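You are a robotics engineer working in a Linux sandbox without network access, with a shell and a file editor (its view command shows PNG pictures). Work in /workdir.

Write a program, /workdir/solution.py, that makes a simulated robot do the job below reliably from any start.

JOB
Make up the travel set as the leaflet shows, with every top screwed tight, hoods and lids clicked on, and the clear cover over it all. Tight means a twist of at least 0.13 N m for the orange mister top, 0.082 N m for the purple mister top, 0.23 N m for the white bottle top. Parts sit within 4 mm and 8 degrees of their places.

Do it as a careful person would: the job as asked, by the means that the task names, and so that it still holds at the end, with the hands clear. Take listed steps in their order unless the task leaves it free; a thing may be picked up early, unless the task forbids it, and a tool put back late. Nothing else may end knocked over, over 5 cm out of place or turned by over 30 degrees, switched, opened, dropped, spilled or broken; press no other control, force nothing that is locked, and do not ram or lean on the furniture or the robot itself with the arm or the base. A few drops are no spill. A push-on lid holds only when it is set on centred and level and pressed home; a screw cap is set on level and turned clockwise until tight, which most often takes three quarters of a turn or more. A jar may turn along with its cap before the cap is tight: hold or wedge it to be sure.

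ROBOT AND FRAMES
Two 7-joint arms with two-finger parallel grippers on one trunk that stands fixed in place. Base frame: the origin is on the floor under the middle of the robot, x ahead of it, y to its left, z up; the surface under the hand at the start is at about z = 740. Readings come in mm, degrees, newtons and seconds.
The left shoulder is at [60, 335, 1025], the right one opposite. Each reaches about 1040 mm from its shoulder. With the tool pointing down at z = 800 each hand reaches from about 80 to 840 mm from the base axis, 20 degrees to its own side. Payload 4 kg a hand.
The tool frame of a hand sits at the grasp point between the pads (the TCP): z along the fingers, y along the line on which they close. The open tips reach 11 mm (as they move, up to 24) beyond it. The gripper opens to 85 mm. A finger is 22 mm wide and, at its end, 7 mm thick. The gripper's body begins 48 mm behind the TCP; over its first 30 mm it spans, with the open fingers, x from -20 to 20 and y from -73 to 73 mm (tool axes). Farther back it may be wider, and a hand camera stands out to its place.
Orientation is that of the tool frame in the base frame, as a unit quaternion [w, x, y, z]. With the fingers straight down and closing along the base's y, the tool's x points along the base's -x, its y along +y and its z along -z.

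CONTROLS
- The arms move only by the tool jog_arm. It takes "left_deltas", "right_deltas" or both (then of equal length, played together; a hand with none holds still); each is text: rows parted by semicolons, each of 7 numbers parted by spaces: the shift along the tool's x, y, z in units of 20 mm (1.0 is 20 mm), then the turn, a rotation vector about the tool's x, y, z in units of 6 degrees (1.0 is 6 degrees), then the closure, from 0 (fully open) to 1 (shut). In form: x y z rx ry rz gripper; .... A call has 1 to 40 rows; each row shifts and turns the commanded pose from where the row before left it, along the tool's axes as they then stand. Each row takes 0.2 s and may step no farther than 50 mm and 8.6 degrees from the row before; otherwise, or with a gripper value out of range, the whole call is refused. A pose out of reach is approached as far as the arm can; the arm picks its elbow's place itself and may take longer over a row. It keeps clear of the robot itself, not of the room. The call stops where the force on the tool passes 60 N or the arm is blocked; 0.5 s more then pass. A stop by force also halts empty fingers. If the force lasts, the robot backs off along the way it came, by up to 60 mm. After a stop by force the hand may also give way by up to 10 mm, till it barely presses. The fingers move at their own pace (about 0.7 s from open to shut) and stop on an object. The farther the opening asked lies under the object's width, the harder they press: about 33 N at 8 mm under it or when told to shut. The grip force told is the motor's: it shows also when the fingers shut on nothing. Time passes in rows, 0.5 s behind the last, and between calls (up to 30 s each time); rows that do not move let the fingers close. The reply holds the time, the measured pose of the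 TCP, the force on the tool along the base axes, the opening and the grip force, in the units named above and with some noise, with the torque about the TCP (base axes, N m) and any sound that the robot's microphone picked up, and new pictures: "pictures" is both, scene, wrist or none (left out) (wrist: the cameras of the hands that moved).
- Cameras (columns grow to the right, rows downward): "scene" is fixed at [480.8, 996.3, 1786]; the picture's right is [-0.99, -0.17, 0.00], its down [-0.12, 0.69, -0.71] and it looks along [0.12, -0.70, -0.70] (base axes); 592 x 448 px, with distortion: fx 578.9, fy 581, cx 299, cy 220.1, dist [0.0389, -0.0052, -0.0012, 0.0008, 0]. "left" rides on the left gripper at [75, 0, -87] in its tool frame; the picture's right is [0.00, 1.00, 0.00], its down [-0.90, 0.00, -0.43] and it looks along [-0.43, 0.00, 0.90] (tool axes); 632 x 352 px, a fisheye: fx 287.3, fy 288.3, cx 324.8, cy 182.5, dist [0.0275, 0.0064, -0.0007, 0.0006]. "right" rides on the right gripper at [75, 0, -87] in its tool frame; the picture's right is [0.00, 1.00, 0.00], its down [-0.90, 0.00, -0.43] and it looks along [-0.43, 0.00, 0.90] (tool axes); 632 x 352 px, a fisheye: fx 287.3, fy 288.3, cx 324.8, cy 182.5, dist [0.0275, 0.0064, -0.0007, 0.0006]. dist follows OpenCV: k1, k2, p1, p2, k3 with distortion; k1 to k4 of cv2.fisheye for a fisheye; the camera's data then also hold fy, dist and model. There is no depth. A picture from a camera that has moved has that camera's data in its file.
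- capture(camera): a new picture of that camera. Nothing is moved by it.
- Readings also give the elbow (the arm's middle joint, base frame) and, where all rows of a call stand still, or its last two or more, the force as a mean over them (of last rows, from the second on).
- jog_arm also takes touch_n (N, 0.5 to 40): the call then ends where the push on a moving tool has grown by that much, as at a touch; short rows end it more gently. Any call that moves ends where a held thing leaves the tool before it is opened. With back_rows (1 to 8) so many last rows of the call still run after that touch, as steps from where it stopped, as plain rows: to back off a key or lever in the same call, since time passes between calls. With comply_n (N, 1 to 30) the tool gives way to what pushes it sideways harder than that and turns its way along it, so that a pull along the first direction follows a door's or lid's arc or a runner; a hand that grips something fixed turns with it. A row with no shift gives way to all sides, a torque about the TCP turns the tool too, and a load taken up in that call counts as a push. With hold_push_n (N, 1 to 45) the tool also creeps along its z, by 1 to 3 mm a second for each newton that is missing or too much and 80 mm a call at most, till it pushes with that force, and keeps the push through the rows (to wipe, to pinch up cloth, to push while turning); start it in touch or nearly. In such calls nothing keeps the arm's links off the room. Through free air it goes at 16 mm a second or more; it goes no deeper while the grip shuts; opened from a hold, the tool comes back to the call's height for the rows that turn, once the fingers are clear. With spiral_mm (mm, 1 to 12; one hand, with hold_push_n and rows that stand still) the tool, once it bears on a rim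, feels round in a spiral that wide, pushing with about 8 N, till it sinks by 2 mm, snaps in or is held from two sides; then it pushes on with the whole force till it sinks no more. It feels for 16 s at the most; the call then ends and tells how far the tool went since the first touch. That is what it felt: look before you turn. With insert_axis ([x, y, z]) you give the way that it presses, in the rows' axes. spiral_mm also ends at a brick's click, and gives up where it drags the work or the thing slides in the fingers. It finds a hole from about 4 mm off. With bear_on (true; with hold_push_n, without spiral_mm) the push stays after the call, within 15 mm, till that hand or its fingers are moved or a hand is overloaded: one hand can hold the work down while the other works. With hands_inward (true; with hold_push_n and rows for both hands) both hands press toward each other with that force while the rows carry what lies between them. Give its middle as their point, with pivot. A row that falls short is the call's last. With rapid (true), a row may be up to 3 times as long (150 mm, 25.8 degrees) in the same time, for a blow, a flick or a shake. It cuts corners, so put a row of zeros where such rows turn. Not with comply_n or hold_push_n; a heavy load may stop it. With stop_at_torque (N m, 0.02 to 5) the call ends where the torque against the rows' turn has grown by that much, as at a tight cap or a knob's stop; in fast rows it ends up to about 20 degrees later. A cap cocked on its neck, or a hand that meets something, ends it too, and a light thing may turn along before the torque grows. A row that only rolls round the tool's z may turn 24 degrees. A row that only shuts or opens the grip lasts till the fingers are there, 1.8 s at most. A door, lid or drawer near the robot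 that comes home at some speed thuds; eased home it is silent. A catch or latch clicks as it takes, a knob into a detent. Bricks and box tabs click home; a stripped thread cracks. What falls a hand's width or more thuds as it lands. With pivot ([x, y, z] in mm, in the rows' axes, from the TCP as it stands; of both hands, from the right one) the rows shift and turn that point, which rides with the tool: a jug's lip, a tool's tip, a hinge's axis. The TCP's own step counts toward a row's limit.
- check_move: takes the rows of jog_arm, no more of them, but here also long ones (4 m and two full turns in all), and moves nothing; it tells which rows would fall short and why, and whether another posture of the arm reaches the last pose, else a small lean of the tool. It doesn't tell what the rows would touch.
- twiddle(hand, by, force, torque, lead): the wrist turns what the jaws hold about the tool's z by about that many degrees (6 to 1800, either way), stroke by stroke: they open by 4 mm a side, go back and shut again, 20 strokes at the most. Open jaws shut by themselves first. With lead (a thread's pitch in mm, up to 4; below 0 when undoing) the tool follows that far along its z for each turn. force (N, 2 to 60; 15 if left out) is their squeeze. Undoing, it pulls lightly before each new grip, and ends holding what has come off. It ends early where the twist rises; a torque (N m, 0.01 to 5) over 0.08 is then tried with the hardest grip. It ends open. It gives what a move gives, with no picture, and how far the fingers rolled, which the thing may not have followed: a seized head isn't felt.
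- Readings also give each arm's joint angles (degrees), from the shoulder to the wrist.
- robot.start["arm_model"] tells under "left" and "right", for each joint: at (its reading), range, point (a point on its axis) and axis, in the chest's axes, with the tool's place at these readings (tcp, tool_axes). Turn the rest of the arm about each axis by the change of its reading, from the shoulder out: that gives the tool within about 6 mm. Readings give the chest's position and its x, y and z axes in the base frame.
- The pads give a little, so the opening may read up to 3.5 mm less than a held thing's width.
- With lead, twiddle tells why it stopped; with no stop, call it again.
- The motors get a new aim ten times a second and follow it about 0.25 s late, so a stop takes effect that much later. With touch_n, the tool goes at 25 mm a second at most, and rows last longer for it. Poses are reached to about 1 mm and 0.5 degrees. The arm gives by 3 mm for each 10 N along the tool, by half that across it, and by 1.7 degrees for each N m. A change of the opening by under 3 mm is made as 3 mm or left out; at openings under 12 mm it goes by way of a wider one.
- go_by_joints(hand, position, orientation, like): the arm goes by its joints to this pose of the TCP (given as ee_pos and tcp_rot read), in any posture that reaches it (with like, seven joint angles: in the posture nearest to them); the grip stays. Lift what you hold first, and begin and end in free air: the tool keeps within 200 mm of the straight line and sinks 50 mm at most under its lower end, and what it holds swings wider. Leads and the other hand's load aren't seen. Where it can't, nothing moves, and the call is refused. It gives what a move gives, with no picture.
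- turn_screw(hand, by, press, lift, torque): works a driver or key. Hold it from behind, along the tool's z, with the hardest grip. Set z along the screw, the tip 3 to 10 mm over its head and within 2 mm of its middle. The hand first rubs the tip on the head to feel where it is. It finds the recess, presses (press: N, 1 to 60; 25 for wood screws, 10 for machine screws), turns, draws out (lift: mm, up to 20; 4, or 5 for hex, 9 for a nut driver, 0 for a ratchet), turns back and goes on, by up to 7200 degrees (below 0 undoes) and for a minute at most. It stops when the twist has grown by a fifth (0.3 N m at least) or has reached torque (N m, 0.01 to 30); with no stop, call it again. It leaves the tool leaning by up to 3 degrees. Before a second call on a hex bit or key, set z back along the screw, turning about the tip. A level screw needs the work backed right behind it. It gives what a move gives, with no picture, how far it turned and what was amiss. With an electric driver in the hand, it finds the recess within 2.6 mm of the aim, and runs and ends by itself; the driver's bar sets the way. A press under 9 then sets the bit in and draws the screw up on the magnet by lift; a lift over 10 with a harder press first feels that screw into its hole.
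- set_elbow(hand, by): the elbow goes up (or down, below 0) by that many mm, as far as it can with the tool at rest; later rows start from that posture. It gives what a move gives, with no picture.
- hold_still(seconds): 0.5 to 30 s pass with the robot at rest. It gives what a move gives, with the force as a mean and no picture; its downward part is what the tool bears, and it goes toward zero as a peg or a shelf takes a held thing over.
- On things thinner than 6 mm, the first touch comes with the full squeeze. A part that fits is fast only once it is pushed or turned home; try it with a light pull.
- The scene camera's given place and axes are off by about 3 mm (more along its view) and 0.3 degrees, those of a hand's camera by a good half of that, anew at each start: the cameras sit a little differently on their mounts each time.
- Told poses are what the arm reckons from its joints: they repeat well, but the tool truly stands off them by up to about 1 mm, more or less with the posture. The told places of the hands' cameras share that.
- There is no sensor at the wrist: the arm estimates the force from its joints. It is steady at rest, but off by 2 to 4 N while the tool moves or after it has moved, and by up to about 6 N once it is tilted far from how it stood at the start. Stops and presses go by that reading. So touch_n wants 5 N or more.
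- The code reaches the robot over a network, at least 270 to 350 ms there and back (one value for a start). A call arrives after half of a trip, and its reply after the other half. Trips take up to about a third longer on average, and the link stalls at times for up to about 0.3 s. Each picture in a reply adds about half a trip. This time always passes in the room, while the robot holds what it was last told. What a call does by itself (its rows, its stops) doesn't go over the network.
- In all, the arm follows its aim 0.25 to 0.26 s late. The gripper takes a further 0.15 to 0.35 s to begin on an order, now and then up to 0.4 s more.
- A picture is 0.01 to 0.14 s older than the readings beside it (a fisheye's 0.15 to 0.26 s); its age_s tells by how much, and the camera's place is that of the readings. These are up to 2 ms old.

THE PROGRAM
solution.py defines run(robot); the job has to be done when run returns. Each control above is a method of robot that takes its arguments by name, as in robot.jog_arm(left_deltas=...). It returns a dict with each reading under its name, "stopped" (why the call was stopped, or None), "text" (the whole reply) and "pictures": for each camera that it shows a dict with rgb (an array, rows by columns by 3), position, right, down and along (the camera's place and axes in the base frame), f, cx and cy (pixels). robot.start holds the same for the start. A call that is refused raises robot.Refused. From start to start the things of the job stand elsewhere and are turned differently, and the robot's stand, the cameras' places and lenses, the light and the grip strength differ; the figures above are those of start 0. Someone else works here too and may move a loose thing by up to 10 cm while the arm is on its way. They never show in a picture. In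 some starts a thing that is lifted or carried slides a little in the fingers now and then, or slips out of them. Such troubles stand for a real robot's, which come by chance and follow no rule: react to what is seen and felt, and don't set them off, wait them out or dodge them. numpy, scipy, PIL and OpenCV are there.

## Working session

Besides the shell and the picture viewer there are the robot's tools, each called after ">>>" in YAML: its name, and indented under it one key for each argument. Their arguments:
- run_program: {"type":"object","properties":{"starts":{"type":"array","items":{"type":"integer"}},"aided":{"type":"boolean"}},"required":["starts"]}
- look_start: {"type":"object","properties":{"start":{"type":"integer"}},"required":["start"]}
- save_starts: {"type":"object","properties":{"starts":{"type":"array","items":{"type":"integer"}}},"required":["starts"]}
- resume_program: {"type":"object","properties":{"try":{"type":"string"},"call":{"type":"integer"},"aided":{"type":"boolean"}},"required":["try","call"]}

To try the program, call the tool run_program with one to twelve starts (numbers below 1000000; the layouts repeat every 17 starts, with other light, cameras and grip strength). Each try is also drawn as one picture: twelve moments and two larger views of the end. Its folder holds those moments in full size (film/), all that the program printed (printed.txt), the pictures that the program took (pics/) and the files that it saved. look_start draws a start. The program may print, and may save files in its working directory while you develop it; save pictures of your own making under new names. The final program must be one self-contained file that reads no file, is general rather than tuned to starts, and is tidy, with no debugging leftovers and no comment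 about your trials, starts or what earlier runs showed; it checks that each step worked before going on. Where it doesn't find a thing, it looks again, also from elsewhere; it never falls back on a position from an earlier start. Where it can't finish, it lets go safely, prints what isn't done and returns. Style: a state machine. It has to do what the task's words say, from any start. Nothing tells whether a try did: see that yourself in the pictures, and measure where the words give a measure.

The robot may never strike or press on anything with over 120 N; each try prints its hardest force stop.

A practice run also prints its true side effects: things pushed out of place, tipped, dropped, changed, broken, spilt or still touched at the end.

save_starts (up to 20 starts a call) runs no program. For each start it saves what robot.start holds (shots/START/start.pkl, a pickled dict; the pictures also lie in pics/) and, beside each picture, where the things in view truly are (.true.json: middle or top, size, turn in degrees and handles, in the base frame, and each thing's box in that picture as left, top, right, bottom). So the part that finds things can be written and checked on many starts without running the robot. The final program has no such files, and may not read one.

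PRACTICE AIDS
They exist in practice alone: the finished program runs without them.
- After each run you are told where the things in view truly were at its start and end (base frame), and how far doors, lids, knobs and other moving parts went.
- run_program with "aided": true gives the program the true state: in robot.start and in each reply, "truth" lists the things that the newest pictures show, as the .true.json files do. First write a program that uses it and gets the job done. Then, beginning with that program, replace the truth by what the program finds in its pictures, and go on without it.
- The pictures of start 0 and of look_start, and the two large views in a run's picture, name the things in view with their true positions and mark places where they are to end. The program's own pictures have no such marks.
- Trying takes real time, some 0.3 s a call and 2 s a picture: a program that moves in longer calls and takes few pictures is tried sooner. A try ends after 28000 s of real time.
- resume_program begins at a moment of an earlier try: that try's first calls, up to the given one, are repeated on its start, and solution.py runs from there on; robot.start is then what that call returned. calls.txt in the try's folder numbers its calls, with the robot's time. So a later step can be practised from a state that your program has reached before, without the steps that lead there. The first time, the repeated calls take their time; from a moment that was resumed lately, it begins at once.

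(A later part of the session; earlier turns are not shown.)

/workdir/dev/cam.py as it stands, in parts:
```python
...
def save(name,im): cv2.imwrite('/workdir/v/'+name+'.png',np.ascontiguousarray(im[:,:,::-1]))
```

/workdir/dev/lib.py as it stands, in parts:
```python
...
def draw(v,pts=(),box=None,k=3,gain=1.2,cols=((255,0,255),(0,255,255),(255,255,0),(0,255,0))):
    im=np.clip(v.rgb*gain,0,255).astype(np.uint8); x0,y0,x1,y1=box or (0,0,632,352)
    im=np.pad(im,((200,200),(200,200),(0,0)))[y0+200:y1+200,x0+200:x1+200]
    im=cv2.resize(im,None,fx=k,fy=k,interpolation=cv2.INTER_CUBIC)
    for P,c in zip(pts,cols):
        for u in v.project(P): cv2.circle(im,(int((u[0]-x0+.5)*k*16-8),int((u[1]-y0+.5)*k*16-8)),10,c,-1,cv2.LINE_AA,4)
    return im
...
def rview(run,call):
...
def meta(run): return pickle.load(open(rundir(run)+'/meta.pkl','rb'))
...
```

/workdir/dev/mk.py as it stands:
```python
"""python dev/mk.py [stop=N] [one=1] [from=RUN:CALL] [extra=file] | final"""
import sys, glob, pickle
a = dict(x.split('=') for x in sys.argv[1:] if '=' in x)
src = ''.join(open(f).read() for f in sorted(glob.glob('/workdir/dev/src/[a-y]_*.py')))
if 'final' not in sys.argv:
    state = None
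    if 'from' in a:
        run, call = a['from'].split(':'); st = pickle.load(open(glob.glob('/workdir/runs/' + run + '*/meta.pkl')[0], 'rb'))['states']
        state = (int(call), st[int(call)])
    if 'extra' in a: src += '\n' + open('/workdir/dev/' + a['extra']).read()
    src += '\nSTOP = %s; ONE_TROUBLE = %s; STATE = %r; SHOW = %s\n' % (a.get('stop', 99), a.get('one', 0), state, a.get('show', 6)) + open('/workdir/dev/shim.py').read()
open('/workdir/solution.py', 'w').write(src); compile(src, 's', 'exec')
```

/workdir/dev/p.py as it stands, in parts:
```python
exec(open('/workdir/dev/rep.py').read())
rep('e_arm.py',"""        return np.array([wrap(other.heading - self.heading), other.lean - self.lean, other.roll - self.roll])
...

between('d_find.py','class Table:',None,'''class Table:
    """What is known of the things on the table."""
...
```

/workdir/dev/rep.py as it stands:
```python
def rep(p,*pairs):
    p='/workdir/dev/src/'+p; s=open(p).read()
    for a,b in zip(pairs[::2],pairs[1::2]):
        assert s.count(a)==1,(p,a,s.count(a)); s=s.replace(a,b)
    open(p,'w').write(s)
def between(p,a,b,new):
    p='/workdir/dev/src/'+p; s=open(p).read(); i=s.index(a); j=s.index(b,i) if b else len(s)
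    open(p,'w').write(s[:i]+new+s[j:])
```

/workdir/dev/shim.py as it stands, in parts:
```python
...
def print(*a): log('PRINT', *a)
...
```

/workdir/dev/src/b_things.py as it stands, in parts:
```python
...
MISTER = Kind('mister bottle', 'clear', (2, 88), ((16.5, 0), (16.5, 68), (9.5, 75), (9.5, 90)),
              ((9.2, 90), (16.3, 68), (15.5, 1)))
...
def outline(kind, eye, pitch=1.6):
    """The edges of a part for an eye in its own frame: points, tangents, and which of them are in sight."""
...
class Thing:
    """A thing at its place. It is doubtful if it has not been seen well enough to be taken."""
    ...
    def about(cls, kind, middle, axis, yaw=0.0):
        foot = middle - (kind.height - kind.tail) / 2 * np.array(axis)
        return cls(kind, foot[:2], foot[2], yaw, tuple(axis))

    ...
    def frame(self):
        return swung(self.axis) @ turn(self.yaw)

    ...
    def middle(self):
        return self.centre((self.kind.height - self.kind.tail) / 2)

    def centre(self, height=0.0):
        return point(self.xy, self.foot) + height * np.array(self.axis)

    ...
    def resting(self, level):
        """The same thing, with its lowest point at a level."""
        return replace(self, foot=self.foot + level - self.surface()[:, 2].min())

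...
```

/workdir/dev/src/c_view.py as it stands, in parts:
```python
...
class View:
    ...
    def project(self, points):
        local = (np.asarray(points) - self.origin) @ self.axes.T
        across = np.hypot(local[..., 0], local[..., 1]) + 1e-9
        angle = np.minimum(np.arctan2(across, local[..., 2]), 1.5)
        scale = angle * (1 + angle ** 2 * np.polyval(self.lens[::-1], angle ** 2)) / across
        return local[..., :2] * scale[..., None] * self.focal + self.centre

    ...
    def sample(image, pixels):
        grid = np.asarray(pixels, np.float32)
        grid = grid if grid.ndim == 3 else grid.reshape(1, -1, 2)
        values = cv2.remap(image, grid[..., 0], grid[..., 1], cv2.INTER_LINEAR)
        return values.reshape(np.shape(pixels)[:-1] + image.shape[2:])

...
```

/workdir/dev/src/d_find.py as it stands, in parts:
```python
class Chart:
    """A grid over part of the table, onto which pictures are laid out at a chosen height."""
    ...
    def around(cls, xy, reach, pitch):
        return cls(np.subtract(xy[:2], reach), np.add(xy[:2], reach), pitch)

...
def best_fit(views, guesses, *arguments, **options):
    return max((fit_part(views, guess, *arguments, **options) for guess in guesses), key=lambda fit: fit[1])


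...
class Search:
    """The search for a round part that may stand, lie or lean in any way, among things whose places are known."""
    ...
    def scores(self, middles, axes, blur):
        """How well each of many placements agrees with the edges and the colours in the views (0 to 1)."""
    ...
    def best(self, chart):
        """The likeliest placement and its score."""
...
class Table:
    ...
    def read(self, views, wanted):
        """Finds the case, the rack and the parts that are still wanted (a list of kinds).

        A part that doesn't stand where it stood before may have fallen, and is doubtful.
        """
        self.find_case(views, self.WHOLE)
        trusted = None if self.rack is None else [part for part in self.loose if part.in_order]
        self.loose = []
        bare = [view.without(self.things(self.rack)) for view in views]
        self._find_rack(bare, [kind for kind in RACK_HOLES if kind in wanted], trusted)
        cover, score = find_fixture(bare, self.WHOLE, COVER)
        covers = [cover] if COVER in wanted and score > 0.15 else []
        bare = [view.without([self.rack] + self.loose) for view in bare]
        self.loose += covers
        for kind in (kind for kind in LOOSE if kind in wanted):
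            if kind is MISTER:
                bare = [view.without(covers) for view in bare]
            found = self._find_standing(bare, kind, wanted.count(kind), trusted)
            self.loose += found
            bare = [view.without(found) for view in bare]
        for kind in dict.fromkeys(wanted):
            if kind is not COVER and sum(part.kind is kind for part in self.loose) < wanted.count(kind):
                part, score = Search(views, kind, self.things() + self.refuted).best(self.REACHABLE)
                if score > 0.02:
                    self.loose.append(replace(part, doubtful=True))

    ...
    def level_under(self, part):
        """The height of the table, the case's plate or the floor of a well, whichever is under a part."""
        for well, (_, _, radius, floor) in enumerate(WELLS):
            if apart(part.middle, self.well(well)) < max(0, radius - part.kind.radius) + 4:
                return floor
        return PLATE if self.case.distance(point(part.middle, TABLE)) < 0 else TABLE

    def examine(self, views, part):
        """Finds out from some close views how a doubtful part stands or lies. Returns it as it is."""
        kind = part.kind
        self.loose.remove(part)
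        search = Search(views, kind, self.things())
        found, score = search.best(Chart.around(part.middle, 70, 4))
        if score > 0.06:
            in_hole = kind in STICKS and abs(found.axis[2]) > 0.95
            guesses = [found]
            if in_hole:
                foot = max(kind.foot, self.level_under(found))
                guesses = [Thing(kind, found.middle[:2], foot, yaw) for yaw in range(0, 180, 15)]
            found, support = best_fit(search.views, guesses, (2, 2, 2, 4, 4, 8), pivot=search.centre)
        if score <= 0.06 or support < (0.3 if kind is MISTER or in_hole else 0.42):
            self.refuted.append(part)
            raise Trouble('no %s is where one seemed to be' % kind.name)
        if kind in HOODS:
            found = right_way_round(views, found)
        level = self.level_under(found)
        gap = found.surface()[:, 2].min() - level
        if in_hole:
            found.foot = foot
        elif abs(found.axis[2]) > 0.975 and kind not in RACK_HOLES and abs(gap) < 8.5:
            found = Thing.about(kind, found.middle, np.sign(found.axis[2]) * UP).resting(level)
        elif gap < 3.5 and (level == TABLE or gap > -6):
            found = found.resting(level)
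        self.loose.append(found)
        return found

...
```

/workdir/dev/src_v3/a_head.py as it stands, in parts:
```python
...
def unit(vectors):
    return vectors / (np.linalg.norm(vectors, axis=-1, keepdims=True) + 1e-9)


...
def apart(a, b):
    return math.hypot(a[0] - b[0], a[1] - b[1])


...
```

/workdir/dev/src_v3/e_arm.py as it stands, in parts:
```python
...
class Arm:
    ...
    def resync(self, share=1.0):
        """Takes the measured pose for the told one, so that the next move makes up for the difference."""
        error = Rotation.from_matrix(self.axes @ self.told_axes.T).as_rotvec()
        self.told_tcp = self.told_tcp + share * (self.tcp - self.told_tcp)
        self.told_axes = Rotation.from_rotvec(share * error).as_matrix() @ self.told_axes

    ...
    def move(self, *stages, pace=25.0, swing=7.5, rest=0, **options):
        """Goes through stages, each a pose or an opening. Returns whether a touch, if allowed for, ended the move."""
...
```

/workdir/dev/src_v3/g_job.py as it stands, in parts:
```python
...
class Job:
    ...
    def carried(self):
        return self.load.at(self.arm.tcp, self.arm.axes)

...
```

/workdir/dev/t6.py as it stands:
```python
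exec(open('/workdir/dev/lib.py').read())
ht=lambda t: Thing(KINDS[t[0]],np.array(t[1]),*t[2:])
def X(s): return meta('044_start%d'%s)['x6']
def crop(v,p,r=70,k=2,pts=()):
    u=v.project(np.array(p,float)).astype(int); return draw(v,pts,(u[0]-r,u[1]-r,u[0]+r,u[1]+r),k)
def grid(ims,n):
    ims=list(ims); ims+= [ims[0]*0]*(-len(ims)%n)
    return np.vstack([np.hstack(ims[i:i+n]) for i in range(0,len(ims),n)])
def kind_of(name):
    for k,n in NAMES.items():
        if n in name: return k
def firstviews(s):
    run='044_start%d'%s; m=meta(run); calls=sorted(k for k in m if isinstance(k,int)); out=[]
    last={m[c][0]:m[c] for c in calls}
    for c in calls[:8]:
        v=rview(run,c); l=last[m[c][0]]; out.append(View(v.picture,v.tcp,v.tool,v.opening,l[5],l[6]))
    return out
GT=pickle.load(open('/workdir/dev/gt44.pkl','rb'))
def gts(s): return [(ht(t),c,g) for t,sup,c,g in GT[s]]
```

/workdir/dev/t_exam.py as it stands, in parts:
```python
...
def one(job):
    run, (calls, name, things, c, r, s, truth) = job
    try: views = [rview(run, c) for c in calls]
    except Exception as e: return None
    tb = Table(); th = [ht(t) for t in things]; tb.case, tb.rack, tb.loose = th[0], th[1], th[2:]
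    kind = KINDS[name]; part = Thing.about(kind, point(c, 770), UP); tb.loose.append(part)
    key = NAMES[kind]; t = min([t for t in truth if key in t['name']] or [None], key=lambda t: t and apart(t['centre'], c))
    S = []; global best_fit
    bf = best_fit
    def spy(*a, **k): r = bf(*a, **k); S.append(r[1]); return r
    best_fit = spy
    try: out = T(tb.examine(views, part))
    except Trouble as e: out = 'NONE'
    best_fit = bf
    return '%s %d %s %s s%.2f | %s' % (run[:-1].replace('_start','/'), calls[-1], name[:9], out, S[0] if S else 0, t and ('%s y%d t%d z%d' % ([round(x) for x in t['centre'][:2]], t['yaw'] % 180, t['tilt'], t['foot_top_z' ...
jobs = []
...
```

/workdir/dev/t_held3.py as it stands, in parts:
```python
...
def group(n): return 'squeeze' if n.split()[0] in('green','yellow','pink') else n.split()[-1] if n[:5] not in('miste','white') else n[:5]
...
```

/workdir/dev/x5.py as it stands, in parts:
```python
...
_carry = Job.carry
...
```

```bash
cd /workdir; export OMP_NUM_THREADS=1; python - <<'EOF'
exec(open('/workdir/dev/rep.py').read())
rep('d_find.py',"if score > 0.06:\n            in_hole","if score > 0.025:\n            in_hole","if score <= 0.06 or support","if score <= 0.025 or support",
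"if score > 0.02:\n                    self.loose","if score > 0.008:\n                    self.loose")
s=open('/workdir/dev/t_exam.py').read()
s=s.replace("    best_fit = spy\n","    best_fit = spy; SC=[]; sb=Search.best\n    def b2(self,c): r=sb(self,c); SC.append(r[1]); return r\n    Search.best=b2\n").replace("    best_fit = bf\n","    best_fit = bf; Search.best=sb\n")
s=s.replace("'%s %d %s %s s%.2f | %s' % (","'%s %d %s %s s%.2f sc %.3f old %.3f d%s | %s' % (").replace("S[0] if S else 0, ","S[0] if S else 0, SC[0], s, t and round(apart(t['centre'],c)), ")
open('/workdir/dev/t_exam.py','w').write(s)
EOF
(python dev/t_exam.py 042 ""; python dev/t_exam.py 041 ""; python dev/t_exam.py 043 "") > /tmp/ex.txt 2>&1; python - <<'EOF'
import re,collections
D=collections.defaultdict(list)
for l in open('/tmp/ex.txt'):
    k=l.split()[2]+l.split()[3][:2]; sc=float(re.search(r'sc (\S+)',l).group(1)); old=float(re.search(r'old (\S+)',l).group(1))
    if 'NONE' in l and (old>0.06 or sc>0.02 or re.search(r' d\d\d? ',l)) or 'NONE' not in l and (sc<0.06 or 'mister' in l): print(l.strip())
    D[k].append(sc if 'NONE' not in l else -sc)
for k,v in D.items(): print(k,'found min %.3f n%d'%(min([x for x in v if x>0]+[9]),sum(x>0 for x in v)),'none max %.3f n%d'%(max([-x for x in v if x<=0]+[0]),sum(x<=0 for x in v)))
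EOF
```

```text
042/15 879 orange ho NONE s0.00 sc 0.013 old 0.097 d322 | [711, 1] y23 t180 z758
042/15 901 orange ho NONE s0.00 sc 0.012 old 0.094 d312 | [711, 1] y23 t180 z758
042/15 923 orange ho NONE s0.00 sc 0.011 old 0.096 d305 | [711, 1] y23 t180 z758
042/15 945 orange ho NONE s0.00 sc 0.012 old 0.092 d290 | [711, 1] y23 t180 z758
042/15 967 orange ho NONE s0.00 sc 0.012 old 0.125 d350 | [711, 1] y23 t180 z758
042/16 45 mister bo (659,-162,740 y0 t0 az0) s0.53 sc 0.049 old 0.284 d6 | [659, -160] y96 t0 z740
042/19 68 mister bo (629,-251,740 y0 t0 az0) s0.46 sc 0.061 old 0.248 d3 | [629, -253] y93 t0 z740
042/22 45 mister bo (628,-21,756 y98 t73 az8) s0.47 sc 0.081 old 0.109 d34 | [627, -21] y102 t71 z736
042/22 64 mister bo (639,-307,757 y136 t91 az45) s0.46 sc 0.051 old 0.081 d21 | [639, -308] y135 t90 z737
042/22 85 mister bo NONE s0.00 sc 0.015 old 0.075 d373 | [651, -228] y115 t0 z740
042/22 106 mister bo (532,361,756 y83 t8 az-7) s0.30 sc 0.055 old 0.167 d602 | [651, -228] y115 t0 z740
042/22 168 mister bo (644,-293,759 y177 t92 az88) s0.47 sc 0.047 old 0.124 d5 | [644, -293] y178 t90 z736
042/22 186 mister bo (646,-314,740 y0 t0 az0) s0.51 sc 0.051 old 0.273 d5 | [647, -314] y154 t0 z740
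042/23 595 white bot NONE s0.36 sc 0.054 old 0.298 dNone | None
042/23 617 white bot NONE s0.00 sc 0.005 old 0.297 dNone | None
042/23 644 white bot NONE s0.00 sc 0.006 old 0.262 dNone | None
042/23 722 white bot NONE s0.39 sc 0.053 old 0.270 dNone | None
042/23 742 white bot NONE s0.00 sc 0.007 old 0.296 dNone | None
042/25 44 mister bo NONE s0.00 sc 0.004 old 0.167 d279 | [624, -165] y80 t90 z732
042/25 94 mister bo NONE s0.00 sc 0.014 old 0.145 d13 | [707, 158] y119 t0 z748
042/25 159 mister bo NONE s0.00 sc 0.013 old 0.187 d189 | [707, 158] y119 t0 z748
042/25 181 mister bo NONE s0.00 sc 0.023 old 0.157 d276 | [624, -165] y80 t90 z732
042/25 403 mister bo NONE s0.00 sc 0.014 old 0.179 d63 | [707, 158] y119 t0 z748
042/4 812 funnel NONE s0.00 sc 0.000 old 0.064 d1003 | [503, 759] y167 t111 z-24
042/4 834 funnel NONE s0.00 sc 0.000 old 0.069 d1023 | [503, 759] y167 t111 z-24
042/4 884 funnel NONE s0.00 sc 0.000 old 0.068 d969 | [503, 759] y167 t111 z-24
042/4 927 funnel NONE s0.00 sc 0.000 old 0.066 d1028 | [503, 759] y167 t111 z-24
041/0 66 mister bo (646,-232,740 y0 t0 az0) s0.56 sc 0.071 old 0.296 d3 | [646, -232] y89 t0 z740
041/0 1223 funnel NONE s0.00 sc 0.000 old 0.061 d444 | [563, 290] y73 t0 z740
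041/11 64 mister bo (692,-173,740 y0 t0 az0) s0.42 sc 0.041 old 0.233 d3 | [693, -173] y95 t0 z740
041/12 45 mister bo (731,-25,770 y0 t0 az0) s0.48 sc 0.115 old 0.281 d3 | [731, -26] y82 t0 z770
041/12 259 mister bo (644,-110,740 y0 t0 az0) s0.54 sc 0.060 old 0.293 d3 | [644, -110] y108 t0 z740
041/13 46 mister bo (642,-172,740 y0 t0 az0) s0.54 sc 0.045 old 0.281 d4 | [642, -172] y94 t0 z740
041/13 99 mister bo (643,-241,740 y0 t0 az0) s0.53 sc 0.046 old 0.274 d1 | [643, -241] y81 t0 z740
041/14 44 mister bo NONE s0.00 sc 0.001 old 0.164 d336 | [658, -197] y1 t90 z735
041/14 70 mister bo (658,-199,778 y0 t108 az-89) s0.39 sc 0.088 old 0.122 d29 | [658, -197] y1 t90 z735
041/5 45 mister bo (602,-41,756 y78 t90 az168) s0.49 sc 0.120 old 0.139 d17 | [601, -41] y78 t90 z737
041/5 467 orange ho NONE s0.00 sc 0.010 old 0.103 d267 | [491, -328] y9 t180 z740
043/34 43 mister bo NONE s0.00 sc 0.007 old 0.133 d313 | [629, 168] y94 t90 z734
043/34 128 mister bo (629,169,757 y93 t90 az-176) s0.49 sc 0.074 old 0.100 d17 | [629, 168] y94 t90 z734
043/34 179 mister bo NONE s0.00 sc 0.008 old 0.147 d170 | [775, 150] y124 t0 z748
043/34 200 mister bo (629,171,756 y94 t89 az-176) s0.53 sc 0.083 old 0.108 d15 | [629, 168] y94 t90 z734
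043/34 244 mister bo NONE s0.00 sc 0.008 old 0.140 d191 | [775, 150] y124 t0 z748
orangeho found min 0.068 n15 none max 0.013 n6
whitebo found min 0.227 n26 none max 0.054 n5
creampo found min 0.282 n16 none max 0.000 n0
potli found min 0.264 n39 none max 0.000 n0
funnel(5 found min 0.139 n14 none max 0.000 n0
dropper(6 found min 0.255 n3 none max 0.000 n0
yellowbo found min 0.203 n5 none max 0.004 n14
purplemi found min 0.151 n4 none max 0.000 n0
misterbo found min 0.041 n17 none max 0.023 n10
orangemi found min 0.122 n13 none max 0.000 n0
dropper(7 found min 0.253 n3 none max 0.000 n0
spatula(7 found min 0.082 n12 none max 0.000 n0
greenbo found min 0.240 n10 none max 0.000 n0
pinkbo found min 0.250 n6 none max 0.000 n0
purpleho found min 0.061 n13 none max 0.003 n5
spatula(6 found min 0.154 n5 none max 0.000 n0
funnelNO found min 9.000 n0 none max 0.004 n14
dropper(8 found min 0.241 n1 none max 0.000 n0
spatula(8 found min 0.097 n3 none max 0.000 n0
funnel(6 found min 0.195 n2 none max 0.000 n0
dropper(5 found min 0.265 n1 none max 0.000 n0
```

```bash
cd /workdir; cat > /tmp/a.py <<'EOF'
exec(open('/workdir/dev/t6.py').read())
run='041_start14/'; e=[e for e in meta(run)['searches'] if e[0][-1]==70][0]
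V=[rview(run,c) for c in e[0]]; things=[ht(t) for t in e[2]]; S=Search(V,MISTER,things); f,sc=S.best(Chart.around(e[3],70,4))
t=min([t for t in e[6] if 'mister bottle' in t['name']],key=lambda t:apart(t['centre'],e[3])); print(t)
p,sup=best_fit(S.views,[Thing.about(MISTER,np.array(t['centre']),np.array([0,s,0.])) for s in (1,-1)],(1,1,1,3,3,3),pivot=45)
print(sc,S.scores(p.middle[None],np.array([p.axis]),0.9),sup,f.middle,f.axis,p.middle,p.axis); ims=[]
for v,m in zip(V,S.maps):
    def O(t): 
        P,_,sh=outline(t.kind,(v.origin-t.centre())@t.frame,4); return t.centre()+P[sh]@t.frame.T
    u=v.project(p.middle).astype(int); ims.append(draw(v,[O(p),O(f)],(u[0]-100,u[1]-65,u[0]+100,u[1]+65),2))
save('a',grid(ims,4))
EOF
python /tmp/a.py
```

```text
{'name': 'mister bottle', 'centre': [658.0, -197.0, 757.0], 'size': [33.0, 33.0, 90.0], 'yaw': 1.0, 'tilt': 90, 'foot_top_z': [735.0, 779.0]}
0.08779722152203154 [0.09] 0.43331101361443014 [ 657.92 -198.58  758.79] (np.float64(0.011665421235757891), np.float64(-0.9493032184871488), np.float64(-0.31414537289368344)) [ 657.35 -197.45  756.23] (np.float64(0.030279050118330535), np.float64(-0.9990168803242921), np.float64(0.032379807767352664))
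```

View /workdir/v/a.png

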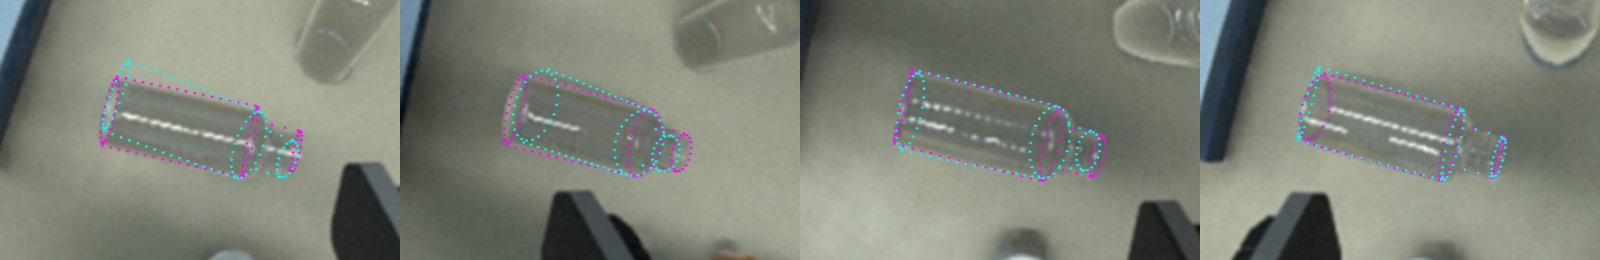

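```bash
cd /workdir; export OMP_NUM_THREADS=1; python - <<'EOF'
exec(open('/workdir/dev/rep.py').read())
rep('d_find.py',"""                guesses = [Thing(kind, found.middle[:2], foot, yaw) for yaw in range(0, 180, 15)]
""","""                guesses = [Thing(kind, found.middle[:2], foot, yaw) for yaw in range(0, 180, 15)]
            elif abs(found.axis[2]) < 0.5:
                lying = Thing.about(kind, found.middle, unit(np.multiply(found.axis, (1, 1, 0))), found.yaw)
                guesses.append(lying.resting(self.level_under(found)))
""")
EOF
python dev/t_exam.py 041 mister | cut -c1-130; cat dev/t_fall.py; cat dev/x5.py
```

```text
041/0 66 mister bo (646,-232,740 y0 t0 az0) s0.56 sc 0.071 old 0.296 d3 | [646, -232] y89 t0 z740
041/10 160 orange mi (575,147,755 y11 t103 az101) s0.67 sc 0.225 old 0.312 d2 | [575, 144] y169 t102 z732
041/10 180 orange mi (568,-15,752 y0 t90 az90) s0.64 sc 0.250 old 0.305 d2 | [569, -17] y0 t90 z735
041/11 64 mister bo (692,-173,740 y0 t0 az0) s0.42 sc 0.041 old 0.233 d3 | [693, -173] y95 t0 z740
041/12 45 mister bo (731,-25,770 y0 t0 az0) s0.48 sc 0.115 old 0.281 d3 | [731, -26] y82 t0 z770
041/12 259 mister bo (644,-110,740 y0 t0 az0) s0.54 sc 0.060 old 0.293 d3 | [644, -110] y108 t0 z740
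041/13 46 mister bo (642,-172,740 y0 t0 az0) s0.54 sc 0.045 old 0.281 d4 | [642, -172] y94 t0 z740
041/13 99 mister bo (643,-241,740 y0 t0 az0) s0.53 sc 0.046 old 0.274 d1 | [643, -241] y81 t0 z740
041/14 44 mister bo NONE s0.00 sc 0.001 old 0.164 d336 | [658, -197] y1 t90 z735
041/14 70 mister bo (657,-199,757 y3 t90 az-88) s0.47 sc 0.088 old 0.122 d29 | [658, -197] y1 t90 z735
041/14 257 orange mi (842,-249,818 y70 t3 az-172) s0.48 sc 0.128 old 0.268 d4 | [841, -249] y77 t0 z750
041/5 45 mister bo (602,-41,756 y78 t90 az168) s0.49 sc 0.120 old 0.139 d17 | [601, -41] y78 t90 z737
041/6 262 purple mi (844,-37,770 y105 t131 az-164) s0.71 sc 0.177 old 0.358 d22 | [844, -36] y48 t129 z732
041/6 284 purple mi (840,-38,772 y105 t137 az-164) s0.57 sc 0.151 old 0.330 d4 | [844, -36] y48 t129 z732
041/6 302 purple mi (554,-8,752 y180 t91 az-90) s0.70 sc 0.372 old 0.407 d3 | [555, -6] y179 t90 z736
041/7 154 orange mi (669,-145,753 y120 t92 az30) s0.60 sc 0.167 old 0.251 d1 | [667, -146] y120 t90 z735
041/8 244 orange mi (807,-249,818 y174 t2 az170) s0.45 sc 0.122 old 0.255 d4 | [807, -248] y59 t0 z750
041/9 143 orange mi (882,-266,752 y174 t89 az-96) s0.71 sc 0.280 old 0.334 d4 | [882, -265] y174 t90 z735
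exec(open('/workdir/dev/lib.py').read())
import time
def case(seed):
    r = np.random.default_rng(seed); s = seed % 17; i = r.integers(19)
    W = [t for t in world(s) if t.xy[0] < 850]; case = W[0]
    for st in STEPS[:i + 1]:
        goal = Thing(st.kind, case.at(*WELLS[st.well][:2]), st.home or st.seat, case.yaw)
        c = sorted([t for t in W if t.kind is st.kind and t.in_order], key=lambda p: apart(p.xy, goal.xy))
        if not c: return None
        W.remove(c[0])
        if st is not STEPS[i]: W.append(goal)
    goal.foot = st.seat; kind = st.kind
    for _ in range(200):
        tilt = 180 if kind in (CAP, POT, LID, *HOODS) and r.random() < 0.4 else 110 if kind is FUNNEL else 90
        if kind is LID: tilt = 180
        part = tilted(kind, tilt, float(r.uniform(0, 360))); part = replace(part, xy=part.xy + c[0].xy + r.uniform() * (goal.xy - c[0].xy) + r.normal(size=2) * 50)
        if part.middle[0] > TABLE_EDGE and min(o.distance(part.surface()).min() for o in W) > 0: break
    return s, part, goal, W
if __name__ == '__main__':
  for seed in range(int(sys.argv[1]), int(sys.argv[2])):
    c = case(seed)
    if not c: continue
    s, part, goal, W = c; g = GRASPS[part.kind]; t0 = time.time()
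    p = plan_transfer(part, goal, W, g.tilts)
    near = sorted((round(float(o.distance(part.surface()).min())), o.kind.name[:8]) for o in W)[:2]
    print(seed, part.kind.name, '(%.0f,%.0f) t%.0f az%.0f' % (*part.middle[:2], part.tilt, azimuth(part.axis)), near, 'OK' if p else 'NOCHAIN' if ways_to_take(part, g.possible, W) else 'NOWAY', '%.0fs' % (time.time() - t0), flush=True)
# experiment: whole job with deliberate drops and unpressed lids
import random
RND = [None]; DROPS = set(); UNPRESSED = set()
_init = Job.__init__
def init(self, robot):
    _init(self, robot)
    r = RND[0] = random.Random(int(abs(robot.start['left_ee_pos'][0]) * 10) + int(robot.start['pictures']['left']['rgb'].sum() % 1000))
    DROPS.update(r.sample(range(19), 5)); UNPRESSED.update(r.sample((7, 8, 14, 15), 2))
Job.__init__ = init
_carry = Job.carry
def carry(self, pose):
    i = STEPS.index(self.step); r = RND[0]
    if i not in DROPS: return _carry(self, pose)
    DROPS.discard(i)
    arm = self.arm; arm.resync(); start = arm.told
    height = max(start.grip[2], clear_height(start, pose, arm.opening, self.table.things(), self.load.surface))
    share = r.choice((0, r.uniform(0.1, 0.5), r.uniform(0.1, 1)))
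    way = [start.toward(pose, s).at_height(height).within_reach(arm.side) for s in np.linspace(0, share, 5)]
    lift, out = (start.at_height(min(height, start.grip[2] + rise)) for rise in (30, straight_rise(self.load.kind)))
    arm.move(lift, pace=10); arm.move(out, *way, pace=22, swing=5)
    at = self.carried.centre()
    try: arm.move(self.grasp.wide + 10, rest=6)
    except Trouble: pass
    log('!! DROP', i, at.round(0))
    raise Trouble('-')
Job.carry = carry
_press = Job.press
def press(self):
    i = STEPS.index(self.step)
    if i in UNPRESSED: UNPRESSED.discard(i); return self.release
    return _press(self)
Job.press = press
def give_up(self):
    log('!! GIVEUP', self.step); well = self.step.well
    if self.load and self.arm.holding:
        self.put_aside()
        if self.plan.end is self.goal: self.plan = replace(self.plan, leave=self.plan.take, end=self.part)
        self.set_down()
    self.load = None; self.clear_hands()
    self.todo = [s for s in self.todo if s.well != well and s.kind is not COVER]; self.progress = Progress()
    return self.survey if self.todo else None
Job.give_up = give_up
```

```bash
cd /workdir; python - <<'EOF'
s=open('dev/x5.py').read()
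i=s.index("    arm = self.arm; arm.resync(); start = arm.told"); j=s.index("    at = self.carried.centre()")
s=s[:i]+"""    arm = self.arm; move = arm.move; rec = []
    arm.move = lambda *a, **k: rec.extend(a)
    try: _carry(self, pose)
    finally: del arm.move
    k = r.choice((1, r.randrange(1, len(rec)), r.randrange(1, len(rec))))
    arm.move(rec[0], pace=10); arm.move(*rec[1:k + 1], pace=22, swing=5)
"""+s[j:]
s=s.replace("DROPS.update(r.sample(range(19), 5)); UNPRESSED.update(r.sample((7, 8, 14, 15), 2))","DROPS.update(r.sample(range(2, 19), 3) + [r.choice((0, 1))])")
open('dev/x5.py','w').write(s)
EOF
python dev/mk.py extra=x5.py show=12
```

```text
(no output)
```

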